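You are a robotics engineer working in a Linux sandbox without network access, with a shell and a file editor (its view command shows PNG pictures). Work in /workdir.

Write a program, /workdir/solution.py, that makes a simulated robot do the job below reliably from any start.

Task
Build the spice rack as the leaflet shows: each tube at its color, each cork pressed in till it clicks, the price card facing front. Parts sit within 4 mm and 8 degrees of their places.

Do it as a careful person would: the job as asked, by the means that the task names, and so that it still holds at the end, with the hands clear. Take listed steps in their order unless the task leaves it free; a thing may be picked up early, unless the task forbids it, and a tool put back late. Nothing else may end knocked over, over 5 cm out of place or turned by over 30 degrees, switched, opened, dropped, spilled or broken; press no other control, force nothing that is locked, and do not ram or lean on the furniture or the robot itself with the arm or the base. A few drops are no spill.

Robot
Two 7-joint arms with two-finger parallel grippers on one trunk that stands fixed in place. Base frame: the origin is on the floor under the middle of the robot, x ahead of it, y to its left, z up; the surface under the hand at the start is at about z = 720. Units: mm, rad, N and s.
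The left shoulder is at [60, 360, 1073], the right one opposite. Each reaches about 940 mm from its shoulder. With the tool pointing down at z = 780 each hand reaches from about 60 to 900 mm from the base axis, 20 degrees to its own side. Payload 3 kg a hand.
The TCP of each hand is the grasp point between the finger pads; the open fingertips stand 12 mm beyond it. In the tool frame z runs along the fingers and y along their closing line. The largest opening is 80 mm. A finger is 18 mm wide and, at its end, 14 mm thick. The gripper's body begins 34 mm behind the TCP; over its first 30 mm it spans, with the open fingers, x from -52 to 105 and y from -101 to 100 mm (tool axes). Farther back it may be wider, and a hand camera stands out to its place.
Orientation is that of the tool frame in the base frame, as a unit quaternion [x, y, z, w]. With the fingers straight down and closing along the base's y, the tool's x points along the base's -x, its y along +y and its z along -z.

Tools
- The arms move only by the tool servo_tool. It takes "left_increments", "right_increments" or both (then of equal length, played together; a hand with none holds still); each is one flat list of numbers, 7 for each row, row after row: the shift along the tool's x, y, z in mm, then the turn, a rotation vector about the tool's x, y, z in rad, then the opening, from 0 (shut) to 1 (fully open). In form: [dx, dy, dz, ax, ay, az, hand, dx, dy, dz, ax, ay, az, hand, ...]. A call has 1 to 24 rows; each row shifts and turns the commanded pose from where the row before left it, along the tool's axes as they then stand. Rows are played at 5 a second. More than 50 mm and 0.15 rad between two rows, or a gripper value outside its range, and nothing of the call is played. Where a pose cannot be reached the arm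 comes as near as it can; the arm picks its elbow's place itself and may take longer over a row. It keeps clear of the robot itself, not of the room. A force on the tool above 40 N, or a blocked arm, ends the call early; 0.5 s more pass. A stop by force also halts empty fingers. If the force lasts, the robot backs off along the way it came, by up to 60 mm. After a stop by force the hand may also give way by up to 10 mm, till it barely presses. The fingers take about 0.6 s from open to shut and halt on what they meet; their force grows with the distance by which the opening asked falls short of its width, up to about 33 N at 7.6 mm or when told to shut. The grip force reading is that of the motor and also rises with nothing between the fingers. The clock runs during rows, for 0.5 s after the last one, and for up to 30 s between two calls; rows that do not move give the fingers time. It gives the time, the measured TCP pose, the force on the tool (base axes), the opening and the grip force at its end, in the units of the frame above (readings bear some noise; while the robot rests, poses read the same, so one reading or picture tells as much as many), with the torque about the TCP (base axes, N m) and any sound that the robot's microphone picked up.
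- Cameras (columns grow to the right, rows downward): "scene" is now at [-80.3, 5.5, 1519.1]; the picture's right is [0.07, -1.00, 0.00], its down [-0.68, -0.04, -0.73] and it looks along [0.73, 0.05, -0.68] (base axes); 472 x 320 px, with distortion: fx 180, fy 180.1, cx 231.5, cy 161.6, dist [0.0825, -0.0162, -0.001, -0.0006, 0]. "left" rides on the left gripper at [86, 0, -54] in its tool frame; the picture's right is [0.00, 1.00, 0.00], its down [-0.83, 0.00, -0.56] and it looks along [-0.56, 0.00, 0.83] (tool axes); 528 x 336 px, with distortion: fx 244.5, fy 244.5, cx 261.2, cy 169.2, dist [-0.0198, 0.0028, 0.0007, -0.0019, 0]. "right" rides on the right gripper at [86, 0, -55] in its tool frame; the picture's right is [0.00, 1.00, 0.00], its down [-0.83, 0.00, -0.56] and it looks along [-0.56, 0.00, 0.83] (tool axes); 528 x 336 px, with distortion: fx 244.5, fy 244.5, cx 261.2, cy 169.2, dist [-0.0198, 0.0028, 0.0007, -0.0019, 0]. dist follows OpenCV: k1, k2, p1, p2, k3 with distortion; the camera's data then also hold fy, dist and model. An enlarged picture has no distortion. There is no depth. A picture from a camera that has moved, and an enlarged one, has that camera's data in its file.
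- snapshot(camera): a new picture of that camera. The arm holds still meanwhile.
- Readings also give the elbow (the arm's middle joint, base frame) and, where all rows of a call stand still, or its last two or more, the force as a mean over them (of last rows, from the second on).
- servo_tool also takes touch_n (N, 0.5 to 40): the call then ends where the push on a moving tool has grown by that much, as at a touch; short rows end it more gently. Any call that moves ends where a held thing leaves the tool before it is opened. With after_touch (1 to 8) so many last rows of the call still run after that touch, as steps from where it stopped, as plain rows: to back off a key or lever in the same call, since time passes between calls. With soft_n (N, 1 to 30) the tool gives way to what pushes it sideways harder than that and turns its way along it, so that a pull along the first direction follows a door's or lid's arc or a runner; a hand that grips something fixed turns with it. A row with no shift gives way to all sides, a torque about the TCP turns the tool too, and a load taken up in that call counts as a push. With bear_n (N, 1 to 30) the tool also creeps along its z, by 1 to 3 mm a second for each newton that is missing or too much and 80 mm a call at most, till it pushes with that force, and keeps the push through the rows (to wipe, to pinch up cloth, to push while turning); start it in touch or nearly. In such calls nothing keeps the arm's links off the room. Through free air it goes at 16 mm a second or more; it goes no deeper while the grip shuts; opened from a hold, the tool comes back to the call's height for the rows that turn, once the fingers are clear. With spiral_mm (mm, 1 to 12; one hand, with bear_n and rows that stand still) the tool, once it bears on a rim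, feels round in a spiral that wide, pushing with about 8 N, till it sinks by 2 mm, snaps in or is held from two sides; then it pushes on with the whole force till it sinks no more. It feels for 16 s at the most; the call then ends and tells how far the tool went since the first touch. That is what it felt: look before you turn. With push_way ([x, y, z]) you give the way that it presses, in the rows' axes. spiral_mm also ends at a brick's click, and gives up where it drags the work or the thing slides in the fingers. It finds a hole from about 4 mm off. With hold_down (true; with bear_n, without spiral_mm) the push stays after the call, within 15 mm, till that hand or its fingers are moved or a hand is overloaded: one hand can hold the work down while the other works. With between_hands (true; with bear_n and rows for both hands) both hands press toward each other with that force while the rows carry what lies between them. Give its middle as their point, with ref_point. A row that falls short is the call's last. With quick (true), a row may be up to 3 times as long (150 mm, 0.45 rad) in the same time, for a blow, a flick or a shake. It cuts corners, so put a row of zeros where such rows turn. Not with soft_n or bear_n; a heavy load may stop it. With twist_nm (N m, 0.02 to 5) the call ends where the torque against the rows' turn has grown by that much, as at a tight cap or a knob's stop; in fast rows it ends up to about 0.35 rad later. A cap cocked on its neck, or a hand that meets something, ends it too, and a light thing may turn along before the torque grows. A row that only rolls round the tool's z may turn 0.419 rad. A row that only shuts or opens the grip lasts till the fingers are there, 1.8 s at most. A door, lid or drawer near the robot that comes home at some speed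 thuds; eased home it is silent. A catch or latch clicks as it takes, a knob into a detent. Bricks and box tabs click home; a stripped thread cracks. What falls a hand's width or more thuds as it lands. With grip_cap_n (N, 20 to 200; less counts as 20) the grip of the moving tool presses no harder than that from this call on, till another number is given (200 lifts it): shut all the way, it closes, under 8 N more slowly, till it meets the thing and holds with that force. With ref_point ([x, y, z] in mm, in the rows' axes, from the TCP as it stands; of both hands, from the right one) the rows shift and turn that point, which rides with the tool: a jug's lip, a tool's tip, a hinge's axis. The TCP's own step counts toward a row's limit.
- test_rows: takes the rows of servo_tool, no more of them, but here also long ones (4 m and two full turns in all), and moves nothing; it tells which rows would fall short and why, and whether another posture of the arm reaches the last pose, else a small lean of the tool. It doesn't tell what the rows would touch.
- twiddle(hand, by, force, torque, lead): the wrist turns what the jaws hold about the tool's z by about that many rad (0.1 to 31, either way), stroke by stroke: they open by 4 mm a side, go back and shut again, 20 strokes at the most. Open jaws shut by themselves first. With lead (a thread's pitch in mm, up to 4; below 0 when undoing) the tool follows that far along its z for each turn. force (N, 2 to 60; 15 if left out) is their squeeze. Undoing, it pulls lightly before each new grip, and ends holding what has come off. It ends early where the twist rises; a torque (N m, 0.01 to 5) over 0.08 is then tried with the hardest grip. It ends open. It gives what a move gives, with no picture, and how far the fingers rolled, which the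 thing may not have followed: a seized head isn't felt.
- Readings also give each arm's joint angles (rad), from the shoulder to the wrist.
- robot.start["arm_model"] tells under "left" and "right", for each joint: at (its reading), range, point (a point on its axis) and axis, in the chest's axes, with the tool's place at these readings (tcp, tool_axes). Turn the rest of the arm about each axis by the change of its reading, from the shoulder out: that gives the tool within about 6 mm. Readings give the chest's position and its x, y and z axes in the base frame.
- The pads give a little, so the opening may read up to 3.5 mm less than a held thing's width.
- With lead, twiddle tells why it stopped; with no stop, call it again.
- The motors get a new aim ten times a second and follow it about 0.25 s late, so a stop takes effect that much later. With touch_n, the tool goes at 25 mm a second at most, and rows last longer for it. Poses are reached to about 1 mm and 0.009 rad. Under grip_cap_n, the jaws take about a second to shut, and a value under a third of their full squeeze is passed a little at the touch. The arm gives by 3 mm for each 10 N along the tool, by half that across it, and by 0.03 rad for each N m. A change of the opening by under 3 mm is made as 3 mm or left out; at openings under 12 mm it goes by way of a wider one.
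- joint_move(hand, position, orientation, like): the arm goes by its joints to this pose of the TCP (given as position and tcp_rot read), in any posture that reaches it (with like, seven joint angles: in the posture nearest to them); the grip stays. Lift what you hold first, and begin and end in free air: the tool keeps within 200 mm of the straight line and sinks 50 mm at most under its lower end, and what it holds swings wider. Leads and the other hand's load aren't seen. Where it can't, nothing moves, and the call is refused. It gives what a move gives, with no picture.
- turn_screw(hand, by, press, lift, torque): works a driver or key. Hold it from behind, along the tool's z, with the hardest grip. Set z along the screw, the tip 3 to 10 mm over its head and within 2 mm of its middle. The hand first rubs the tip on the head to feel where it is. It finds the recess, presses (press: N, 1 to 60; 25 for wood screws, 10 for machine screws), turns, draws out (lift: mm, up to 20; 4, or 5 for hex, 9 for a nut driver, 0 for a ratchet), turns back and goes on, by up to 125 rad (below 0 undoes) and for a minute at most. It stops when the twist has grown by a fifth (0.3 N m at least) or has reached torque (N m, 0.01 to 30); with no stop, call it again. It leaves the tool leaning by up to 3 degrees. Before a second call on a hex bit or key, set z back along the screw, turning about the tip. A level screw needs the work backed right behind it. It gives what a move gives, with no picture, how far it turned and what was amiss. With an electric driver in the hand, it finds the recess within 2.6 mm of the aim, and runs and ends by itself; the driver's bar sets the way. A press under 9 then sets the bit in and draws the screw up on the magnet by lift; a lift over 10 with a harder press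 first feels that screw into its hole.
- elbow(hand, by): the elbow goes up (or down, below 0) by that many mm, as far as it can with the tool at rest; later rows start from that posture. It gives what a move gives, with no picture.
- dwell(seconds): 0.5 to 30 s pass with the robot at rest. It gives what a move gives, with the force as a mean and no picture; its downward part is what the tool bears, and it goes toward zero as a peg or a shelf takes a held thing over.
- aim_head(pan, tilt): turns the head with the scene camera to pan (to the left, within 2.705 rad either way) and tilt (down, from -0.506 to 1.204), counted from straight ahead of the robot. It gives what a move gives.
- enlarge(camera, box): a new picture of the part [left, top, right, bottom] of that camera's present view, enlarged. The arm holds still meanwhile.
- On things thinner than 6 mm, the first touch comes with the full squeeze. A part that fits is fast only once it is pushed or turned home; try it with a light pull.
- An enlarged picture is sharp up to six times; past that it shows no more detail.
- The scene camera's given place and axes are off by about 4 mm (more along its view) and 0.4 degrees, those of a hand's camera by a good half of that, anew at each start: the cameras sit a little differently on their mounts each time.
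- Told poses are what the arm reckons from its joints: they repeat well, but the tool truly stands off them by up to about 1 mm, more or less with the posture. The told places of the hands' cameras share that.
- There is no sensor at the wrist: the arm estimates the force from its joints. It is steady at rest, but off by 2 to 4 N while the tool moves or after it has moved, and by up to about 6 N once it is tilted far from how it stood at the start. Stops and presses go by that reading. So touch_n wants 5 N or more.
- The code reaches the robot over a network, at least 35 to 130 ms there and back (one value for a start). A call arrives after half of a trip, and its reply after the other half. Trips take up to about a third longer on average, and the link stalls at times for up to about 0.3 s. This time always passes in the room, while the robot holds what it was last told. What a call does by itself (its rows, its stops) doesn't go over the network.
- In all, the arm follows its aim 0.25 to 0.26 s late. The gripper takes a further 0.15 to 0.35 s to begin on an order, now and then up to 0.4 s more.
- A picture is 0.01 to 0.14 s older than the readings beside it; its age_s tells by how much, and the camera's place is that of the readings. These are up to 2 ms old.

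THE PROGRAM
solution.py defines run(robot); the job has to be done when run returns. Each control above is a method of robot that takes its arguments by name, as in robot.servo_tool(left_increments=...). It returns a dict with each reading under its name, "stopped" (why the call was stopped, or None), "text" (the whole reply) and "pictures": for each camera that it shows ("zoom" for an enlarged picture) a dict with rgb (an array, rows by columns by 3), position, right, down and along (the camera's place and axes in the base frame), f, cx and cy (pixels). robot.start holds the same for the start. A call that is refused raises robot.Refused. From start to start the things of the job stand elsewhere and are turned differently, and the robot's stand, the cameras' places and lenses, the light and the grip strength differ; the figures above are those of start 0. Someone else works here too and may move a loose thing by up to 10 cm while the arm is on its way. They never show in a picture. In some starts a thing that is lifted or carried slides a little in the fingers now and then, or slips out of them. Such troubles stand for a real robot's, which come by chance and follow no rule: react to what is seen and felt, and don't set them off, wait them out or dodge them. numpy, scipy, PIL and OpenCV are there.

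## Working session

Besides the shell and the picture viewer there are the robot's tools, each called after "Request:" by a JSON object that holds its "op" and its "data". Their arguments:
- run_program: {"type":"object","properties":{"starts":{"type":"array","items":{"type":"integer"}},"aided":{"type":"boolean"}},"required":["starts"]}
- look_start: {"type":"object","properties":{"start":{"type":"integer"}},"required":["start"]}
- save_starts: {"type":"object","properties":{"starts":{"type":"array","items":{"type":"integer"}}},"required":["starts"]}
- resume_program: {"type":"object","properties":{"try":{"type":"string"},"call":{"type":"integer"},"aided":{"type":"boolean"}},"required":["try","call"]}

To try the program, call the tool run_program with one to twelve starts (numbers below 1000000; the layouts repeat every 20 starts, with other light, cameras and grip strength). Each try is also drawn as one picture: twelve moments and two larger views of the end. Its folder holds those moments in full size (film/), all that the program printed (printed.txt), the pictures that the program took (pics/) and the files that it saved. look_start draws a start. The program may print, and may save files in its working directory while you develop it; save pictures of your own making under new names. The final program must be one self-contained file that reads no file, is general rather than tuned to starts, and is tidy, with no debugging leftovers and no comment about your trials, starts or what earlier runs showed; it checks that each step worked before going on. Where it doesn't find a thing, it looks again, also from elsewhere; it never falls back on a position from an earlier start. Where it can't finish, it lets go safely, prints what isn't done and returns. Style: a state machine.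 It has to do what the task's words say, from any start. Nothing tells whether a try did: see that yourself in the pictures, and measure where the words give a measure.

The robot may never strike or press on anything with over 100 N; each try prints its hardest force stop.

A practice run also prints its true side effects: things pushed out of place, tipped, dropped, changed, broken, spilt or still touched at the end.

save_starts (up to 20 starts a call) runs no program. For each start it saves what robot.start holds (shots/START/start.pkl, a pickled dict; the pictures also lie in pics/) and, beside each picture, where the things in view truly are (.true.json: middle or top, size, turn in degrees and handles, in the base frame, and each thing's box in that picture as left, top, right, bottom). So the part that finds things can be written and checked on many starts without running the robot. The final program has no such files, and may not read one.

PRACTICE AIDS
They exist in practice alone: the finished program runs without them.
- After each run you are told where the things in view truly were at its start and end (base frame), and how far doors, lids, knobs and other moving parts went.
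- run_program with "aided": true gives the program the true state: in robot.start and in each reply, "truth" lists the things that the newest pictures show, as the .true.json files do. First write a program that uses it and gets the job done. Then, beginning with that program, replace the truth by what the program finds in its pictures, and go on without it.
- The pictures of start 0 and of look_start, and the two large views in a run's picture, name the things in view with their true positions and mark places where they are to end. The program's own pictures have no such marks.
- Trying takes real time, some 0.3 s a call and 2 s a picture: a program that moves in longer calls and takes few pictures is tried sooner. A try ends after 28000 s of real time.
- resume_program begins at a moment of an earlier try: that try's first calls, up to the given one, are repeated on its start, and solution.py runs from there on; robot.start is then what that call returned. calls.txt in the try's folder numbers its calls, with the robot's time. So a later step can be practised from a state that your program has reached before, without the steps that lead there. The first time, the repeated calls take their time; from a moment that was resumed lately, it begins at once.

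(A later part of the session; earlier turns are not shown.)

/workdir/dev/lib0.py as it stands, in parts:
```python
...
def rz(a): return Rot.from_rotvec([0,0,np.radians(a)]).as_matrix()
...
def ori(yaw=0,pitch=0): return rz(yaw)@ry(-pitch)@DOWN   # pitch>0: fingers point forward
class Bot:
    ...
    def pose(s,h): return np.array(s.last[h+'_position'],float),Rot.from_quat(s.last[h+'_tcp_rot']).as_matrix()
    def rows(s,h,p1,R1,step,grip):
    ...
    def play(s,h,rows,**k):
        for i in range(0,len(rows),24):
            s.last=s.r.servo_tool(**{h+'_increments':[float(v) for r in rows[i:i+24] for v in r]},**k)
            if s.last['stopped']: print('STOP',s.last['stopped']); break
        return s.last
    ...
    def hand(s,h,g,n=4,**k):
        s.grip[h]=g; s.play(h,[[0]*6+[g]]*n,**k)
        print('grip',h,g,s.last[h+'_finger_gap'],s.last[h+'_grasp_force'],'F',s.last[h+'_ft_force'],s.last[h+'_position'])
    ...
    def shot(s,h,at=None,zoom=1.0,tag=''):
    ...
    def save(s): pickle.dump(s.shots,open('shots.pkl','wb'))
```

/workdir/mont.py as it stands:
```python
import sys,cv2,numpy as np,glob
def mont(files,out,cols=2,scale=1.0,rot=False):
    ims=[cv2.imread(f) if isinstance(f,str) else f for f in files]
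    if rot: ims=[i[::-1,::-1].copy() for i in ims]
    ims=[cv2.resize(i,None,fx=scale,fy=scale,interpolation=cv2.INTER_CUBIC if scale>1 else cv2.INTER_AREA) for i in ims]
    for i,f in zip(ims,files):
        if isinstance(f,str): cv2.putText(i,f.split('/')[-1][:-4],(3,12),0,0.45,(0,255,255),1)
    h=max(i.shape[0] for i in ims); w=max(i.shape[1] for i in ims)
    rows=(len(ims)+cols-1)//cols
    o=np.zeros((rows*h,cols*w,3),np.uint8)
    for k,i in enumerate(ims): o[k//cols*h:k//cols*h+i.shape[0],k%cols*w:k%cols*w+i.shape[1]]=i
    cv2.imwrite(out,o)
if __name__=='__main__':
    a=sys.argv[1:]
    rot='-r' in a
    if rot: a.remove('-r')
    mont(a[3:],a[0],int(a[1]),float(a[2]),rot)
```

View /workdir/pics/m.png

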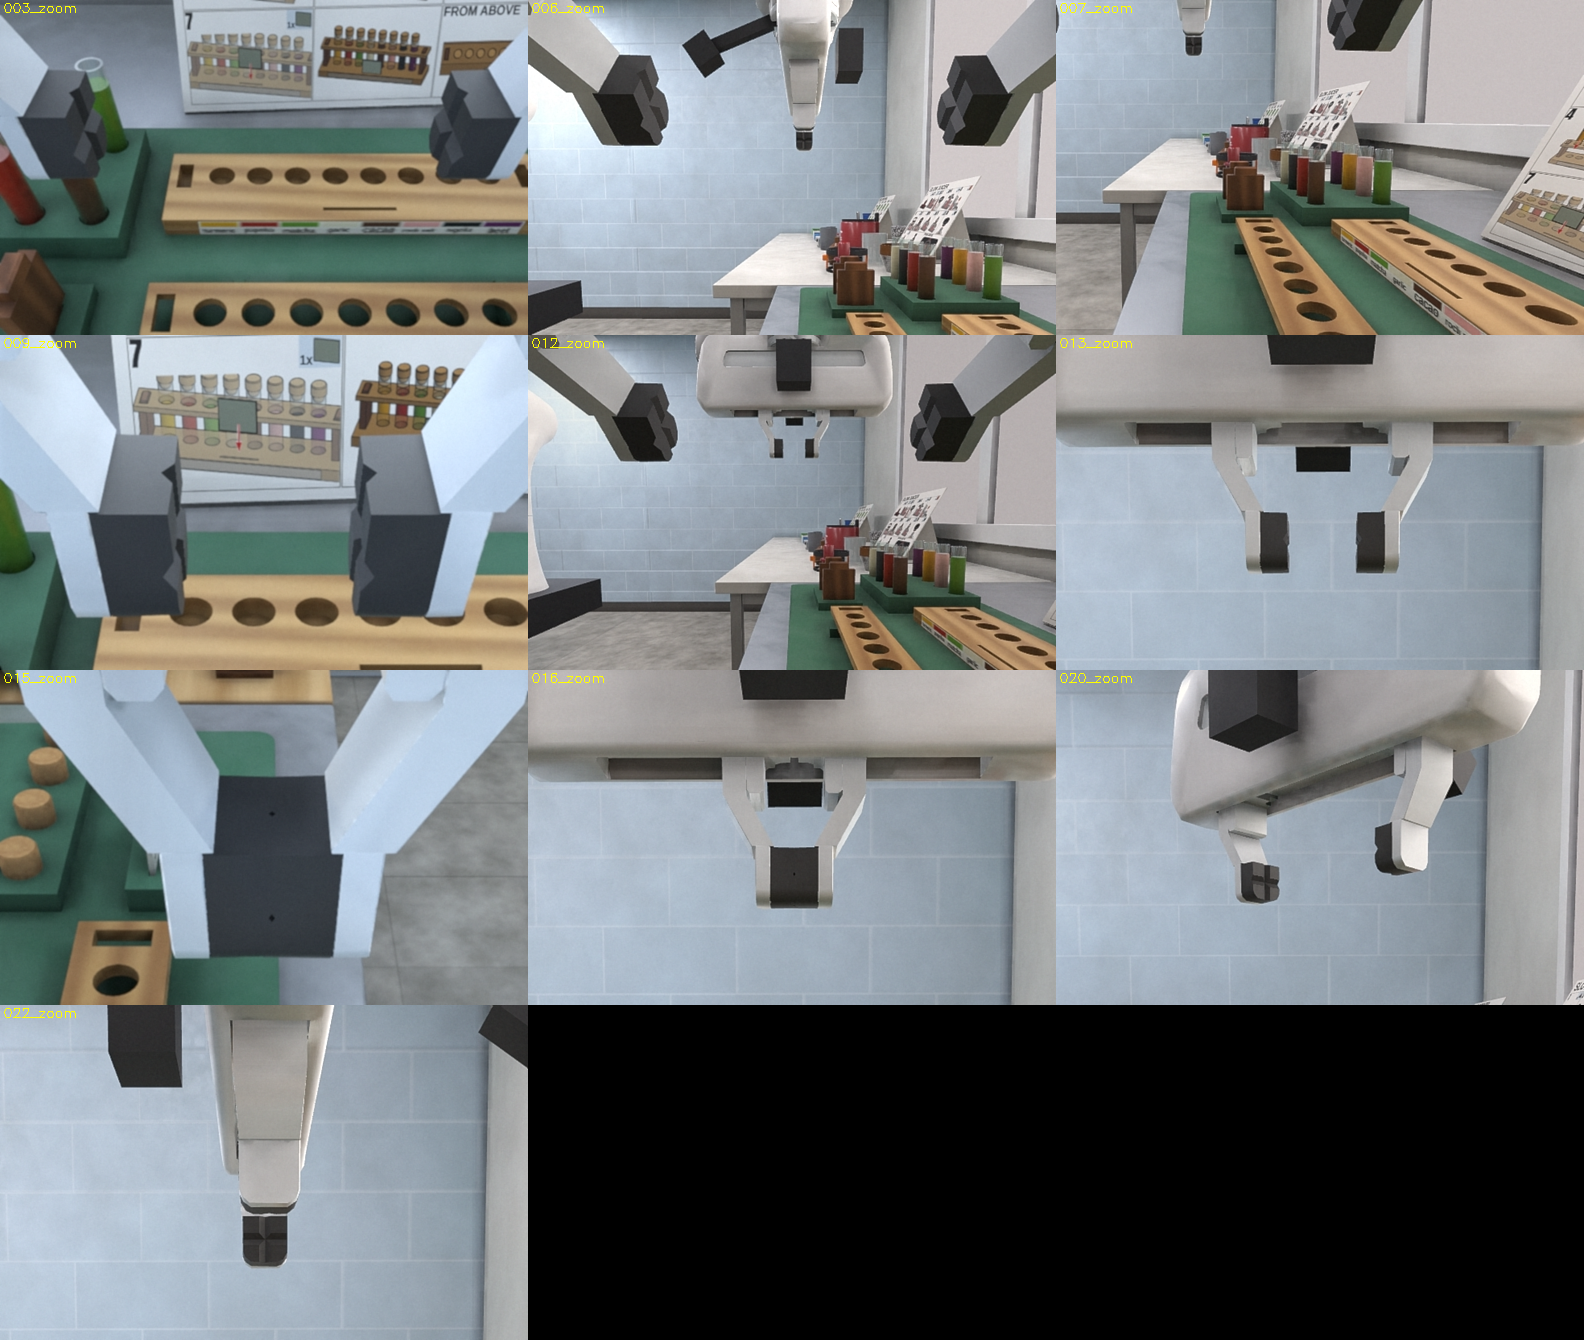

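View /workdir/pics/m2.png

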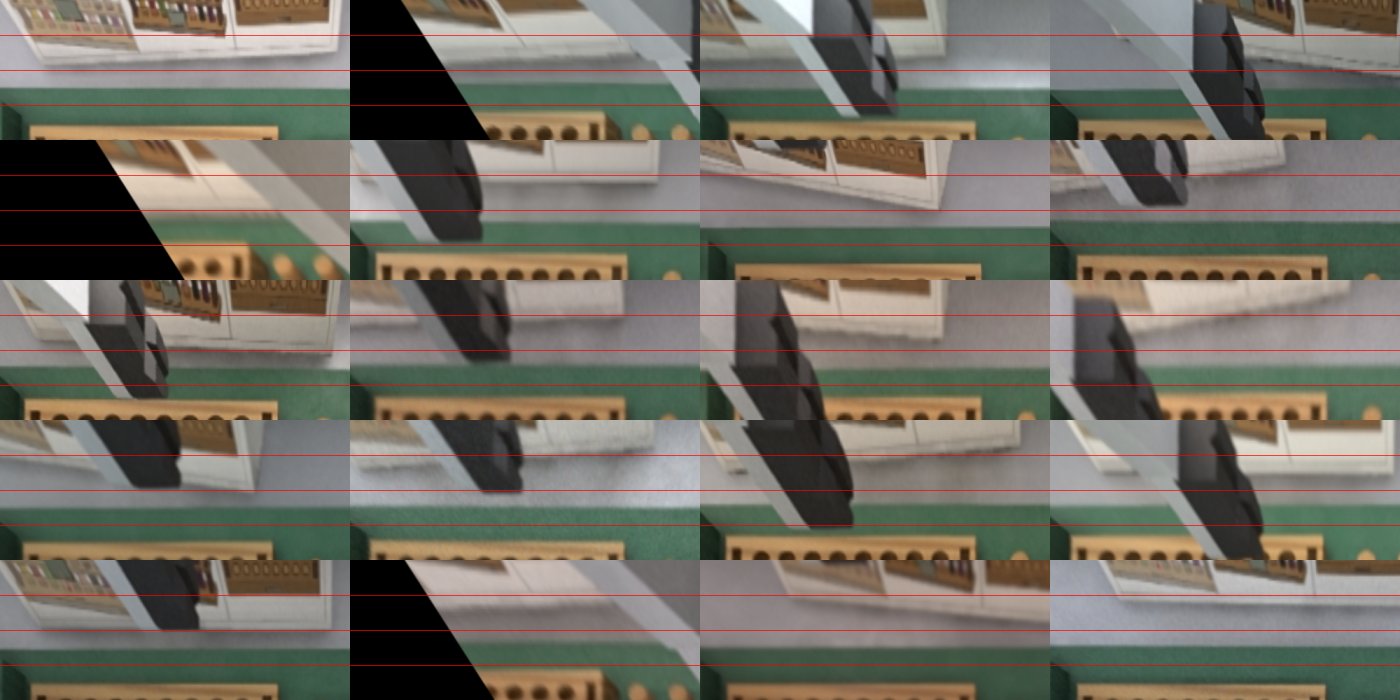

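```bash
cd /workdir; cat >> dev/lib0.py <<'E'
def o3(a): return ori(a[0],a[1])@rz(a[2])
class Bot2(Bot):
    def __init__(s,robot):
        super().__init__(robot); s.ang={'left':np.zeros(3),'right':np.zeros(3)}; s.verbose=True
    def go(s,h,p1,ang=None,step=40,grip=None,**k):
        if grip is not None: s.grip[h]=grip
        p,R=s.pose(h); p0=p.copy(); p1=np.array(p1,float); a0=s.ang[h]; a1=a0 if ang is None else np.array(ang,float)
        m=40; tot=sum(Rot.from_matrix(o3(a0+(a1-a0)*i/m).T@o3(a0+(a1-a0)*(i+1)/m)).magnitude() for i in range(m))
        n=int(max(1,np.ceil(np.linalg.norm(p1-p)/step),np.ceil(tot/.12))); rows=[]
        for i in range(1,n+1):
            q=p0+(p1-p0)*i/n; Q=o3(a0+(a1-a0)*i/n)
            rows.append(list(R.T@(q-p))+list(Rot.from_matrix(R.T@Q).as_rotvec())+[s.grip[h]]); p,R=q,Q
        s.ang[h]=a1; s.play(h,rows,**k); p,R=s.pose(h)
        snd={k:v for k,v in s.last.items() if 'sound' in k or 'hear' in k}
        if s.verbose: print('go',h[0],np.round(p1,1),'err',np.round(p-p1,1),'rot',np.round(Rot.from_matrix(R@o3(a1).T).as_rotvec(),3),'F',s.last[h+'_ft_force'],'gap',s.last[h+'_finger_gap'],snd or '')
    def true(s,name,h='scene',near=None):
        r=s.r.snapshot(camera=h)
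        for t in r.get('truth',[]) if not isinstance(r.get('truth'),dict) else r['truth']['things']:
            if name in t['name'] and (near is None or np.linalg.norm(np.array(t['centre'])[:2]-near[:2])<20): print('   TRUE',t['name'],t['centre'],'yaw',t['yaw'],'tilt',t['tilt'])
    def extra(s):
        print('   TEXT',[l for l in s.last['text'].split('\n') if not l.startswith(('left','right','chest','head','clock','truth'))])
E
cat > dev/e3.py <<'E'
def run(robot):
    b=Bot2(robot)
    R='right';L='left'
    b.go(R,[500,-250,950],(45,35,0))
    b.go(L,[620,305,930],(0,45,180),grip=.45)
    for src,dst,pitch,dx in ((305,-82,45,-8),(375,222,10,0)):
        g=np.array([dx,0,31.])if pitch>20 else np.array([0,0,37.])
        c=np.array([672,src,767.]); d=np.array([824,dst,771.])
        b.go(L,c+g+[0,0,60],(0,pitch,180),grip=.45); b.shot(L,c+[0,0,30],1.5)
        b.go(L,c+g,step=15); b.hand(L,0,5); b.true('rack end',L)
        b.go(L,c+g+[0,0,30],step=8); b.true('rack end',L)
        b.go(L,c+g+[0,0,80]);
        b.go(L,[672,dst,880]);
        b.go(L,d+g+[0,0,60]); b.go(L,d+g+[0,0,18],step=15); b.true('rack end',L); b.shot(L,d,1.5); b.shot(R,d,4)
        b.go(L,d+g+[0,0,-3],step=3,touch_n=8); b.extra(); b.true('rack end',L)
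        b.hand(L,0,2); b.hand(L,0,2)
        b.hand(L,.45,5); b.true('rack end',L)
        b.go(L,d+g+[0,0,80],step=20); b.true('rack end',L); b.shot(R,d,4)
        b.go(L,[672,dst,880])
    c=np.array([677,70,745.]); d=np.array([824,70,801.]); g=np.array([0,17,4.])
    b.go(L,c+g+[0,0,80],(-90,20,180-180),grip=.9); b.shot(L,c,1.2)
    b.go(L,c+g,step=15); b.hand(L,0,5); b.true('rail',L)
    b.go(L,c+g+[0,0,30],step=8); b.true('rail',L)
    b.go(L,c+g+[0,0,90]); b.go(L,d+g+[0,0,34]);b.go(L,d+g+[0,0,14],step=8); b.true('rail',L); b.shot(L,d,1.0); b.shot(R,d+[0,-150,0],4)
    b.go(L,d+g+[0,0,-3],step=3,touch_n=8); b.extra(); b.true('rail',L)
    b.hand(L,.9,5); b.go(L,d+g+[0,0,80],step=20); b.true('ra',L); b.shot(R,d,1.5)
    b.save()
E
cat dev/lib0.py dev/e3.py > solution.py
```

```text
(no output)
```

Request:
{"op": "run_program", "data": {"starts": [0], "aided": true}}

```text
start 0: the program ran to its end; ended at 75 s after 70 calls; force stops 0; side effects: none; picture: runs/005_start0/film.png
truly, at the start (base frame, mm): dark rack end middle [672.0, 305.0, 767.0], turned -90.0 degrees; dark rack end middle [672.0, 375.0, 767.0], turned -90.0 degrees; holed rack rail middle [677.0, 70.0, 745.0], turned -90.0 degrees; yellow turmeric tube middle [857.0, 393.0, 779.0], turned -90.0 degrees; red paprika tube middle [767.0, 341.0, 779.0], turned -90.0 degrees; green matcha tube middle [857.0, 289.0, 779.0], turned -90.0 degrees; cream garlic tube middle [767.0, 445.0, 779.0], turned -90.0 degrees; brown cacao tube middle [767.0, 289.0, 779.0], turned -90.0 degrees; pink rock salt tube middle [857.0, 341.0, 779.0], turned -90.0 degrees; black nigella tube middle [767.0, 393.0, 779.0], turned -90.0 degrees; purple beet tube middle [857.0, 445.0,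 779.0], turned -90.0 degrees; spice price card middle [667.0, -175.0, 754.0], turned -90.0 degrees; cork stopper middle [747.0, -155.0, 744.0], turned 90.0 degrees; cork stopper middle [747.0, -207.0, 744.0], turned 90.0 degrees; cork stopper middle [747.0, -259.0, 744.0], turned 90.0 degrees; cork stopper middle [747.0, -311.0, 744.0], turned 90.0 degrees
truly, at the end (base frame, mm): dark rack end middle [672.0, 305.0, 767.0], turned -90.0 degrees; dark rack end middle [824.0, 221.0, 772.0], turned -90.0 degrees; holed rack rail middle [824.0, 71.0, 778.0], turned -90.0 degrees; yellow turmeric tube middle [857.0, 393.0, 779.0], turned -90.0 degrees; red paprika tube middle [767.0, 341.0, 779.0], turned -90.0 degrees; green matcha tube middle [857.0, 289.0, 779.0], turned -90.0 degrees; cream garlic tube middle [767.0, 445.0, 779.0], turned -90.0 degrees; brown cacao tube middle [767.0, 289.0, 779.0], turned -90.0 degrees; pink rock salt tube middle [857.0, 341.0, 779.0], turned -90.0 degrees; black nigella tube middle [767.0, 393.0, 779.0], turned -90.0 degrees; purple beet tube middle [857.0, 445.0, 779.0], turned -90.0 degrees; spice price card middle [667.0, -175.0, 754.0], turned -90.0 degrees; cork stopper middle [747.0, -155.0, 744.0], turned 90.0 degrees; cork stopper middle [747.0, -207.0, 744.0], turned 90.0 degrees; cork stopper middle [747.0, -259.0, 744.0], turned 90.0 degrees; cork stopper middle [747.0, -311.0, 744.0], turned 90.0 degrees
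2 0.7 0.9] rot [ 0.002 -0.002 -0.002] F [2.2, 0.4, -1.6] gap 11.2 
go l [824. 222. 826.] err [-0.2 -1.1 -0.4] rot [0.003 0.    0.008] F [1.6, -0.2, 0.2] gap 11.2 
   TRUE dark rack end [672.0, 305.0, 767.0] yaw -90.0 tilt 0
   TRUE dark rack end [824.0, 220.0, 789.0] yaw -90.0 tilt 0
go l [824. 222. 805.] err [-0.1  0.5  4.2] rot [-0.002  0.    -0.   ] F [1.1, 1.4, 6.9] gap 11.2 
   TEXT []
   TRUE dark rack end [672.0, 305.0, 767.0] yaw -90.0 tilt 0
   TRUE dark rack end [824.0, 222.0, 772.0] yaw -90.0 tilt 0
grip left 0 11.2 33.7 F [1.5, 1.3, 6.8] [824.1, 222.5, 809.2]
grip left 0 11.2 32.9 F [1.9, 1.3, 6.7] [824.2, 222.4, 809.2]
grip left 0.45 36.2 0.1 F [3.5, 0.4, 0.6] [824.2, 222.5, 809.3]
   TRUE dark rack end [672.0, 305.0, 767.0] yaw -90.0 tilt 0
   TRUE dark rack end [824.0, 221.0, 772.0] yaw -90.0 tilt 0
go l [824. 222. 888.] err [-0.1  0.6 -5. ] rot [-0.002  0.004 -0.   ] F [3.1, -0.3, -0.6] gap 36.2 
   TRUE dark rack end [672.0, 305.0, 767.0] yaw -90.0 tilt 0
   TRUE dark rack end [824.0, 221.0, 772.0] yaw -90.0 tilt 0
go l [672. 222. 880.] err [-1.   0.  -0.4] rot [ 0.002 -0.004  0.   ] F [3.1, 0.0, -0.6] gap 36.2 
go l [677.  87. 829.] err [1.  0.1 0.7] rot [ 0.002  0.008 -0.003] F [1.2, 0.6, 1.0] gap 72.3 
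go l [677.  87. 749.] err [ 0.3 -0.5  0.7] rot [ 0.002 -0.003  0.002] F [1.4, 1.1, -0.7] gap 72.3 
grip left 0 51.5 32.9 F [1.6, 0.9, -1.1] [677.2, 86.7, 749.5]
   TRUE holed rack rail [677.0, 70.0, 745.0] yaw -90.0 tilt 0
go l [677.  87. 779.] err [-0.3  0.   0.6] rot [-0.005 -0.004  0.004] F [0.4, -0.1, -1.5] gap 51.5 
   TRUE holed rack rail [676.0, 70.0, 775.0] yaw -90.0 tilt 0
go l [677.  87. 839.] err [-0.1  0.  -0.7] rot [ 0.002 -0.001 -0.004] F [1.0, -0.1, -1.0] gap 51.5 
go l [824.  87. 839.] err [ 0.3 -0.1 -0.2] rot [ 0.002 -0.001 -0.004] F [0.9, 1.6, -1.4] gap 51.5 
go l [824.  87. 819.] err [0.1 0.2 0. ] rot [-0.006 -0.002  0.003] F [-0.3, -0.3, -1.7] gap 51.5 
   TRUE holed rack rail [824.0, 70.0, 815.0] yaw -90.0 tilt 1
go l [824.  87. 802.] err [0.2 0.2 0. ] rot [0.006 0.005 0.003] F [0.9, -0.3, -0.3] gap 51.5 
   TEXT []
   TRUE holed rack rail [824.0, 70.0, 797.0] yaw -90.0 tilt 2
grip left 0.9 72.6 0.0 F [1.6, 0.2, -0.4] [824.1, 86.9, 802.1]
go l [824.  87. 885.] err [-0.1 -0.4  0.2] rot [-0.003  0.002 -0.005] F [1.8, -0.8, -1.1] gap 72.6 
   TRUE dark rack end [672.0, 305.0, 767.0] yaw -90.0 tilt 0
   TRUE dark rack end [824.0, 221.0, 772.0] yaw -90.0 tilt 0
   TRUE holed rack rail [824.0, 71.0, 778.0] yaw -90.0 tilt 9
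```

```bash
cd /workdir; d=$(ls -d runs/* | tail -1); python3 mont.py pics/m.png 3 1.0 $d/pics/*zoom.png
```

```text
(no output)
```

View /workdir/pics/m.png

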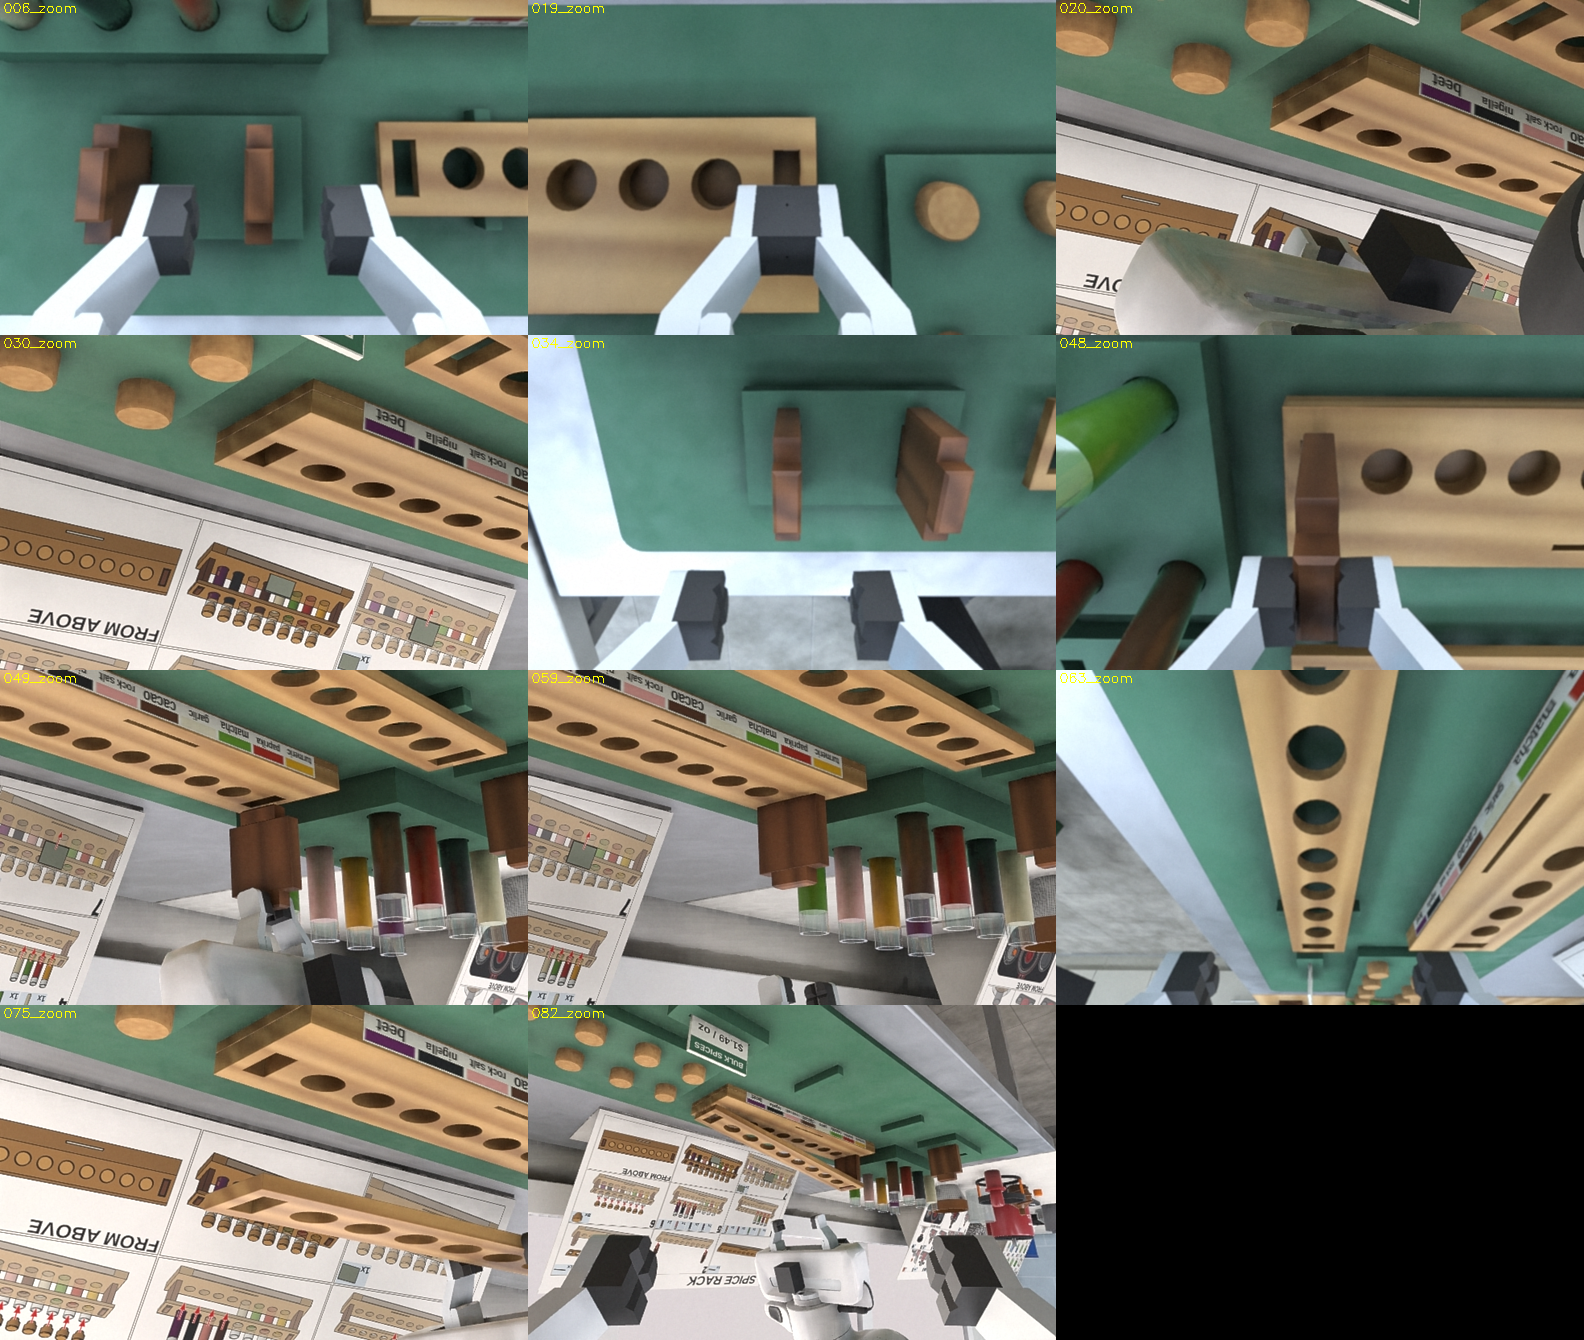

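```bash
cd /workdir; head -48 runs/005_start0/printed.txt | grep -v "TRUE dark rack end \[672.0, 3.5.0, 767"
```

```text
go r [ 500. -250.  950.] err [-0.1 -1.   0.2] rot [-0.004 -0.002  0.001] F [-0.1, -1.0, 0.8] gap 80.0 
go l [620. 305. 930.] err [-0.2  0.4  0.7] rot [ 0.004 -0.002 -0.   ] F [3.0, -2.0, -1.6] gap 35.8 
go l [664. 305. 858.] err [-0.4  0.2  0.1] rot [-0.003  0.006  0.003] F [2.6, -0.9, -1.6] gap 35.8 
go l [664. 305. 798.] err [-0.2 -0.4 53.6] rot [-0.003  0.001 -0.003] F [3.7, -2.0, -2.4] gap 35.8 
grip left 0 0.0 25.4 F [3.6, -2.0, -2.3] [663.7, 304.4, 851.6]
go l [664. 305. 828.] err [ 0.6 -0.4 19.5] rot [-0.004  0.001 -0.002] F [3.8, -1.3, -1.1] gap 0.0 
go l [664. 305. 878.] err [ 0.4 -0.3 -0.3] rot [ 0.004  0.004 -0.005] F [3.0, -2.0, -1.7] gap 0.0 
go l [672. -82. 880.] err [2.4 0.1 0.6] rot [ 0.006 -0.003  0.007] F [3.0, 0.6, -1.0] gap 0.0 
go l [816. -82. 862.] err [-0.3  0.  -1.2] rot [-0.006  0.006  0.004] F [3.0, -1.6, -2.4] gap 0.0 
go l [816. -82. 820.] err [ 0.4 -0.4  1.2] rot [ 0.002 -0.005 -0.006] F [2.7, -1.7, -1.5] gap 0.0 
go l [816. -82. 799.] err [-0.6  0.   0. ] rot [0.001 0.004 0.003] F [2.8, -0.9, -1.3] gap 0.0 
   TEXT []
grip left 0 0.0 25.6 F [2.9, -0.8, -1.3] [815.5, -81.9, 799.2]
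grip left 0 0.0 25.8 F [2.9, -0.9, -1.2] [815.5, -81.9, 799.1]
grip left 0.45 35.8 0.1 F [2.8, -0.8, -1.2] [815.5, -81.9, 799.1]
go l [816. -82. 882.] err [ 0.   0.  -0.5] rot [ 0.002 -0.005  0.001] F [3.5, -2.1, -1.4] gap 35.8 
go l [672. -82. 880.] err [-0.4  0.3  0.3] rot [-0.006 -0.    -0.002] F [1.9, -0.5, -2.0] gap 35.8 
go l [672. 375. 864.] err [ 0.5 -0.9  0.4] rot [ 0.002  0.    -0.002] F [0.5, 0.9, 0.8] gap 35.8 
go l [672. 375. 804.] err [ 0.   1.2 -0.4] rot [ 0.002  0.    -0.002] F [2.9, -0.8, -1.7] gap 35.8 
grip left 0 11.2 33.0 F [2.7, -1.0, -1.4] [671.9, 375.9, 803.8]
go l [672. 375. 834.] err [-0.5  1.1  0.2] rot [-0.004 -0.002 -0.   ] F [0.1, -0.2, -2.0] gap 11.2 
   TRUE dark rack end [671.0, 375.0, 798.0] yaw -90.0 tilt 1
go l [672. 375. 884.] err [ 0.5 -0.1  0. ] rot [0.003 0.006 0.01 ] F [3.2, -0.7, -2.3] gap 11.2 
go l [672. 222. 880.] err [-1.4  0.2  0.1] rot [-0.005 -0.004 -0.008] F [2.1, -0.9, -0.3] gap 11.2 
go l [824. 222. 868.] err [0.2 0.7 0.9] rot [ 0.002 -0.002 -0.002] F [2.2, 0.4, -1.6] gap 11.2 
go l [824. 222. 826.] err [-0.2 -1.1 -0.4] rot [0.003 0.    0.008] F [1.6, -0.2, 0.2] gap 11.2 
   TRUE dark rack end [824.0, 220.0, 789.0] yaw -90.0 tilt 0
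go l [824. 222. 805.] err [-0.1  0.5  4.2] rot [-0.002  0.    -0.   ] F [1.1, 1.4, 6.9] gap 11.2 
   TEXT []
   TRUE dark rack end [824.0, 222.0, 772.0] yaw -90.0 tilt 0
grip left 0 11.2 33.7 F [1.5, 1.3, 6.8] [824.1, 222.5, 809.2]
```

```bash
cd /workdir; cat > dev/e4.py <<'E'
def run(robot):
    b=Bot2(robot); L='left'
    b.go(L,[658,305,900],(0,40,180),grip=.45)
    for z in (810,800,790,780):
        p,R=b.pose(L); r=robot.test_rows(left_increments=list(R.T@(np.array([658,305,z])-p))+[0,0,0,.45]); print(z,r['text'][:300], list(r.keys())[:4])
    print(b.last['left_joint angles'])
    b.go(L,[730,150,900],(0,20,180),grip=0)
    p0,R0=b.pose(L); cmd=np.zeros(3)
    def st(d,n=1,**k):
        nonlocal cmd
        d=np.array(d,float); cmd+=d; b.play(L,[list(o3((0,20,180)).T@d/n)+[0,0,0,0]]*n,**k); p,R=b.pose(L)
        print(d,n,k or '','err',np.round(p-p0-cmd,1),np.round(1000*Rot.from_matrix(R@o3((0,20,180)).T).as_rotvec()),b.last['left_ft_force'],b.last['stopped'] or '')
    for d in [(0,0,0),(.5,0,0),(.5,0,0),(.5,0,0),(-.5,0,0),(-.5,0,0),(0,.5,0),(0,.5,0),(0,-1,0),(0,0,-1),(0,0,-1),(0,0,-3),(0,0,-3),(0,0,-10),(0,0,-10),(0,0,0),(0,0,10),(0,0,-10),(0,0,10),(0,0,-10)]: st(d)
    st((0,0,-20),10); st((0,0,-20),10); st((0,0,-80),4)
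    st((0,0,-20),10,touch_n=10); st((0,0,0),3); st((0,0,-2),1); st((0,0,0),3); st((0,0,2),1); st((0,0,10),2); st((0,0,10),2)
    print(b.last['left_position'],p0+cmd)
    st((0,0,-30),10,touch_n=10); print(b.last['text']); st((0,0,20),2)
E
cat dev/lib0.py dev/e4.py > solution.py
```

```text
(no output)
```

Request:
{"op": "run_program", "data": {"starts": [0]}}

```text
start 0: the program ran to its end; ended at 43 s after 39 calls; force stops 0; side effects: none; picture: runs/006_start0/film.png
truly, at the start (base frame, mm): dark rack end middle [672.0, 305.0, 767.0], turned -90.0 degrees; dark rack end middle [672.0, 375.0, 767.0], turned -90.0 degrees; holed rack rail middle [677.0, 70.0, 745.0], turned -90.0 degrees; yellow turmeric tube middle [857.0, 393.0, 779.0], turned -90.0 degrees; red paprika tube middle [767.0, 341.0, 779.0], turned -90.0 degrees; green matcha tube middle [857.0, 289.0, 779.0], turned -90.0 degrees; cream garlic tube middle [767.0, 445.0, 779.0], turned -90.0 degrees; brown cacao tube middle [767.0, 289.0, 779.0], turned -90.0 degrees; pink rock salt tube middle [857.0, 341.0, 779.0], turned -90.0 degrees; black nigella tube middle [767.0, 393.0, 779.0], turned -90.0 degrees; purple beet tube middle [857.0, 445.0, 779.0], turned -90.0 degrees; spice price card middle [667.0, -175.0, 754.0], turned -90.0 degrees; cork stopper middle [747.0, -155.0, 744.0], turned 90.0 degrees; cork stopper middle [747.0, -207.0, 744.0], turned 90.0 degrees; cork stopper middle [747.0, -259.0, 744.0], turned 90.0 degrees; cork stopper middle [747.0, -311.0, 744.0], turned 90.0 degrees
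truly, at the end (base frame, mm): dark rack end middle [672.0, 305.0, 767.0], turned -90.0 degrees; dark rack end middle [672.0, 375.0, 767.0], turned -90.0 degrees; holed rack rail middle [677.0, 70.0, 745.0], turned -90.0 degrees; yellow turmeric tube middle [857.0, 393.0, 779.0], turned -90.0 degrees; red paprika tube middle [767.0, 341.0, 779.0], turned -90.0 degrees; green matcha tube middle [857.0, 289.0, 779.0], turned -90.0 degrees; cream garlic tube middle [767.0, 445.0, 779.0], turned -90.0 degrees; brown cacao tube middle [767.0, 289.0, 779.0], turned -90.0 degrees; pink rock salt tube middle [857.0, 341.0, 779.0], turned -90.0 degrees; black nigella tube middle [767.0, 393.0, 779.0], turned -90.0 degrees; purple beet tube middle [857.0, 445.0, 779.0], turned -90.0 degrees; spice price card middle [667.0, -175.0, 754.0], turned -90.0 degrees; cork stopper middle [747.0, -155.0, 744.0], turned 90.0 degrees; cork stopper middle [747.0, -207.0, 744.0], turned 90.0 degrees; cork stopper middle [747.0, -259.0, 744.0], turned 90.0 degrees; cork stopper middle [747.0, -311.0, 744.0], turned 90.0 degrees
10  err [ 0.1 -0.6 -0.4] [3. 1. 7.] [2.4, -1.8, -1.3] 
[  0.   0. -20.] 10  err [ 0.  -0.1 -0.5] [3. 1. 9.] [1.9, -0.8, 0.3] 
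[  0.   0. -80.] 4  err [ 0.1 -0.5 -0.3] [1. 1. 8.] [2.7, -0.3, -0.1] 
STOP stopped in row 8 (left hand): the force on the tool changed by as much as was asked; the commanded pose now lies on the row's line, as far along as the tool got
[  0.   0. -20.] 10 {'touch_n': 10} err [-0.7 -0.2 12.6] [3. 1. 7.] [0.7, 0.4, 0.4] stopped in row 8 (left hand): the force on the tool changed by as much as was asked; the commanded pose now lies on the row's line, as far along as the tool got
[0. 0. 0.] 3  err [-0.5 -0.2 12.6] [3. 1. 7.] [1.3, 0.1, -0.5] 
[ 0.  0. -2.] 1  err [-0.4 -0.2 14.6] [ 1. -1.  6.] [0.2, 0.8, 3.2] 
[0. 0. 0.] 3  err [-0.4 -0.2 14.6] [ 1. -1.  6.] [0.2, 0.7, 3.1] 
[0. 0. 2.] 1  err [-0.5 -0.2 12.6] [3. 1. 7.] [1.2, 0.2, 0.0] 
[ 0.  0. 10.] 2  err [-0.2  0.  12.2] [ 1. -1.  6.] [1.3, -0.2, -1.4] 
[ 0.  0. 10.] 2  err [-0.7 -0.3 12. ] [3. 1. 7.] [2.6, -1.1, -2.5] 
[729.7, 149.7, 763.0] [730.4 150.  751. ]
STOP stopped in row 10 (left hand): the force on the tool changed by as much as was asked; the commanded pose now lies on the row's line, as far along as the tool got
[  0.   0. -30.] 10 {'touch_n': 10} err [-0.4  0.4 22.5] [3. 1. 7.] [3.2, 0.1, -0.9] stopped in row 10 (left hand): the force on the tool changed by as much as was asked; the commanded pose now lies on the row's line, as far along as the tool got
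clock: 41.6
left_position: [730.0, 150.4, 743.5]
left_tcp_rot: [0.985, 0.003, 0.173, -0.002]
left_ft_force: [3.2, 0.1, -0.9]
left_ft_torque: [0.06, 0.25, 0.04]
left_finger_gap: 0.0
left_grasp_force: 25.5
left_joint angles: [0.208, 0.892, 0.066, 1.721, -0.625, 0.236, -2.307]
left_elbow: [350.0, 294.1, 1208.0]
right_position: [686.4, -117.5, 1045.7]
right_tcp_rot: [0.001, 1.0, 0.0, 0.0]
right_ft_force: [0.0, -2.2, -1.1]
right_ft_torque: [0.22, 0.01, -0.18]
right_finger_gap: 80.0
right_grasp_force: 0.0
right_joint angles: [0.309, 0.4, 0.072, 1.587, -0.031, 1.157, 0.389]
right_elbow: [248.1, -293.9, 1332.1]
left joints allow a turn about the tool's z of: [1.571, -5.585]
chest position: [0.1, 0.0, 1072.9]
chest axes: [[1.0, 0.0, 0.0], [0.0, 1.0, 0.0], [0.0, 0.0, 1.0]]
head pan, tilt: [0.066, 0.749]
stopped in row 10 (left hand): the force on the tool changed by as much as was asked; the commanded pose now lies on the row's line, as far along as the tool got
[ 0.  0. 20.] 2  err [-0.6  0.  21.8] [3. 1. 7.] [2.1, -0.4, -2.8]
```

```bash
cd /workdir; d=$(ls -d runs/* | tail -1); head -22 $d/printed.txt
```

```text
go l [658. 305. 900.] err [0.1 0.3 0.6] rot [-0.001 -0.004 -0.004] F [3.5, -0.4, -1.9] gap 35.8 
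810 every row is in reach ['stopped', 'text', 'every row is in reach', 'pictures']
800 every row is in reach ['stopped', 'text', 'every row is in reach', 'pictures']
790 every row is in reach ['stopped', 'text', 'every row is in reach', 'pictures']
780 every row is in reach ['stopped', 'text', 'every row is in reach', 'pictures']
[0.768, 0.531, -0.846, 2.332, -0.805, -0.422, -2.129]
go l [730. 150. 900.] err [-0.1  0.  -1. ] rot [0.005 0.005 0.009] F [1.8, 0.2, -1.3] gap 0.0 
[0. 0. 0.] 1  err [ 0.1 -0.3  0.2] [1. 1. 8.] [1.6, -0.4, -1.3] 
[0.5 0.  0. ] 1  err [ 0.4 -0.1  0.1] [3. 1. 9.] [2.3, -1.0, -1.0] 
[0.5 0.  0. ] 1  err [-0.2 -0.1  0.2] [3. 1. 9.] [2.3, -0.9, -1.0] 
[0.5 0.  0. ] 1  err [ 0.5 -0.1  0.1] [3. 1. 9.] [2.7, -0.6, -1.6] 
[-0.5  0.   0. ] 1  err [ 0.9 -0.1  0.2] [3. 1. 9.] [2.7, -0.6, -1.6] 
[-0.5  0.   0. ] 1  err [ 0.1 -0.1  0.3] [3. 1. 9.] [2.4, -1.3, -1.5] 
[0.  0.5 0. ] 1  err [ 0.1 -0.6  0.2] [3. 1. 9.] [2.3, -1.2, -1.5] 
[0.  0.5 0. ] 1  err [ 0.3 -0.2  0. ] [1. 1. 8.] [3.1, -1.3, -0.9] 
[ 0. -1.  0.] 1  err [ 0.4 -0.4  0.1] [3. 1. 9.] [2.9, -0.9, -0.6] 
[ 0.  0. -1.] 1  err [0.4 0.  0. ] [1. 1. 8.] [2.3, -0.7, 0.2] 
[ 0.  0. -1.] 1  err [0.5 0.1 0. ] [1. 1. 8.] [2.7, -0.7, 0.4] 
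[ 0.  0. -3.] 1  err [ 0.2 -0.2  0. ] [1. 1. 6.] [2.4, 0.1, -0.1] 
[ 0.  0. -3.] 1  err [ 0.4 -0.3  0.2] [1. 1. 6.] [1.7, -0.9, 0.2] 
[  0.   0. -10.] 1  err [ 0.3 -0.2 -0.1] [3. 1. 7.] [2.8, 0.5, -0.3] 
[  0.   0. -10.] 1  err [ 0.8 -0.6  1. ] [ 3. -1.  9.] [1.7, -1.3, -0.5] 
```

```bash
cd /workdir; cat >> dev/lib0.py <<'E'
class Bot3(Bot2):
    def __init__(s,robot):
        super().__init__(robot); s.cmd={h:s.pose(h) for h in ('left','right')}
    def go(s,h,p1,ang=None,step=40,grip=None,fine=0,**k):
        if grip is not None: s.grip[h]=grip
        p,R=s.cmd[h]; p0=p.copy(); p1=np.array(p1,float); a0=s.ang[h]; a1=a0 if ang is None else np.array(ang,float)
        m=40; tot=sum(Rot.from_matrix(o3(a0+(a1-a0)*i/m).T@o3(a0+(a1-a0)*(i+1)/m)).magnitude() for i in range(m))
        n=int(max(1,np.ceil(np.linalg.norm(p1-p)/step),np.ceil(tot/.12))); rows=[]
        for i in range(1,n+1):
            q=p0+(p1-p0)*i/n; Q=o3(a0+(a1-a0)*i/n)
            rows.append(list(R.T@(q-p))+list(Rot.from_matrix(R.T@Q).as_rotvec())+[s.grip[h]]); p,R=q,Q
        s.ang[h]=a1; s.cmd[h]=(p,R); s.play(h,rows,**k); p,R=s.pose(h)
        if s.last['stopped'] or 'bear_n' in k: s.cmd[h]=(p,s.cmd[h][1])
        if s.verbose or np.linalg.norm(p-p1)>2: s.rep(h,p1,a1)
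    def rep(s,h,p1,a1):
        p,R=s.pose(h)
        snd=[l for l in s.last['text'].split('\n') if not l.startswith(('left','right','chest','head','clock','truth','stopped'))]
        print('go',h[0],np.round(p1,1),'err',np.round(p-p1,1),'rot',np.round(1000*Rot.from_matrix(R@o3(a1).T).as_rotvec()),'F',s.last[h+'_ft_force'],'gap',s.last[h+'_finger_gap'],snd or '')
    def true(s,name,h='scene',near=None):
        tr=s.r.snapshot(camera=h).get('truth',[])
        for t in tr if not isinstance(tr,dict) else tr['things']:
            if name in t['name'] and (near is None or np.linalg.norm(np.array(t['centre'])[:2]-near[:2])<20): print('   TRUE',t['name'],t['centre'],'yaw',t['yaw'],'tilt',t['tilt'])
E
sed -i "s/print('STOP',s.last\['stopped'\])/print('STOP',s.last['stopped'][:70])/" dev/lib0.py
cat > dev/e5.py <<'E'
def run(robot):
    b=Bot3(robot); b.verbose=False
    R='right';L='left'; Z=np.array([0,0,1.])
    b.go(R,[500,-330,950],(45,30,0))
    b.go(L,[640,305,930],(0,30,180),grip=.45)
    def put(h,p,name,d,n=10,op=.45,up=60):
        b.go(h,p+n*Z+6*Z,step=15); b.true(name,h,d); b.shot(h,d,1.5,name); b.shot(R if h==L else L,d,4,name)
        b.go(h,p-3*Z,step=3,touch_n=8); b.rep(h,p,b.ang[h]); b.true(name,h,d)
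        b.grip[h]=op; b.play(h,[[0]*6+[op]]*5); b.go(h,p+up*Z,step=20); b.true(name,h,d)
    for src,dst,pitch,g in ((305,-82,40,[-12,0,27]),(375,222,10,[0,0,37])):
        g=np.array(g,float); c=np.array([672,src,767.]); d=np.array([824,dst,772.])
        b.go(L,c+g+[0,0,60],(0,pitch,180),grip=.45)
        b.go(L,c+g,step=15); b.hand(L,0,5)
        b.go(L,c+g+[0,0,30],step=8); b.go(L,c+g+[0,0,80]);
        b.go(L,[690,dst,880]); b.go(L,d+g+[0,0,60]); put(L,d+g,'rack end',d,12)
        b.go(L,[690,dst,880])
    c=np.array([677,70,745.]); d=np.array([824,70,801.]); g=np.array([0,0,4.])
    b.go(L,[677,100,900],(0,0,0),grip=.9)
    b.go(L,c+g+[0,0,80],(-90,25,-180),grip=.9); print(b.last['left_joint angles']); b.shot(L,c,1.2)
    b.go(L,c+g,step=15); b.hand(L,0,5)
    b.go(L,c+g+[0,0,30],step=8); b.true('rail',L)
    b.go(L,c+g+[0,0,90]); b.go(L,d+g+[0,0,34]); put(L,d+g,'rail',d,10,.9); print(b.last['left_joint angles'])
    b.go(L,[700,200,950],(0,0,0)); b.go(L,[750,300,950],(0,30,180))
    src=[(857,393),(767,341),(857,289),(767,445),(767,289),(857,341),(767,393),(857,445)]
    for i,(x,y) in enumerate(src):
        c=np.array([x,y,779.]); d=np.array([824,70+119-34*i,786.]); g=np.array([-3,0,44.])
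        b.go(L,c+g+[0,0,105],(0,30,180),grip=.5); b.go(L,c+g+[0,0,40]); b.shot(L,c+40*Z,2,'pick')
        b.go(L,c+g,step=15); b.hand(L,0,5); b.go(L,c+g+[0,0,35],step=8); b.go(L,c+g+115*Z)
        g=rz(-45)@g
        b.go(L,d+g+108*Z,(-45,30,180)); print(b.last['left_joint angles'])
        b.go(L,d+g+76*Z,step=15); b.true('tube',L,d); b.shot(L,d,1.5,'above'); b.shot(R,d+30*Z,4,'above')
        b.go(L,d+g-3*Z,step=4,touch_n=8); b.rep(L,d+g,b.ang[L]); b.true('tube',L,d)
        b.hand(L,.38,5); b.go(L,d+g+108*Z,step=20); b.true('tube',L,d)
    b.save()
E
cat dev/lib0.py dev/e5.py > solution.py
```

```text
(no output)
```

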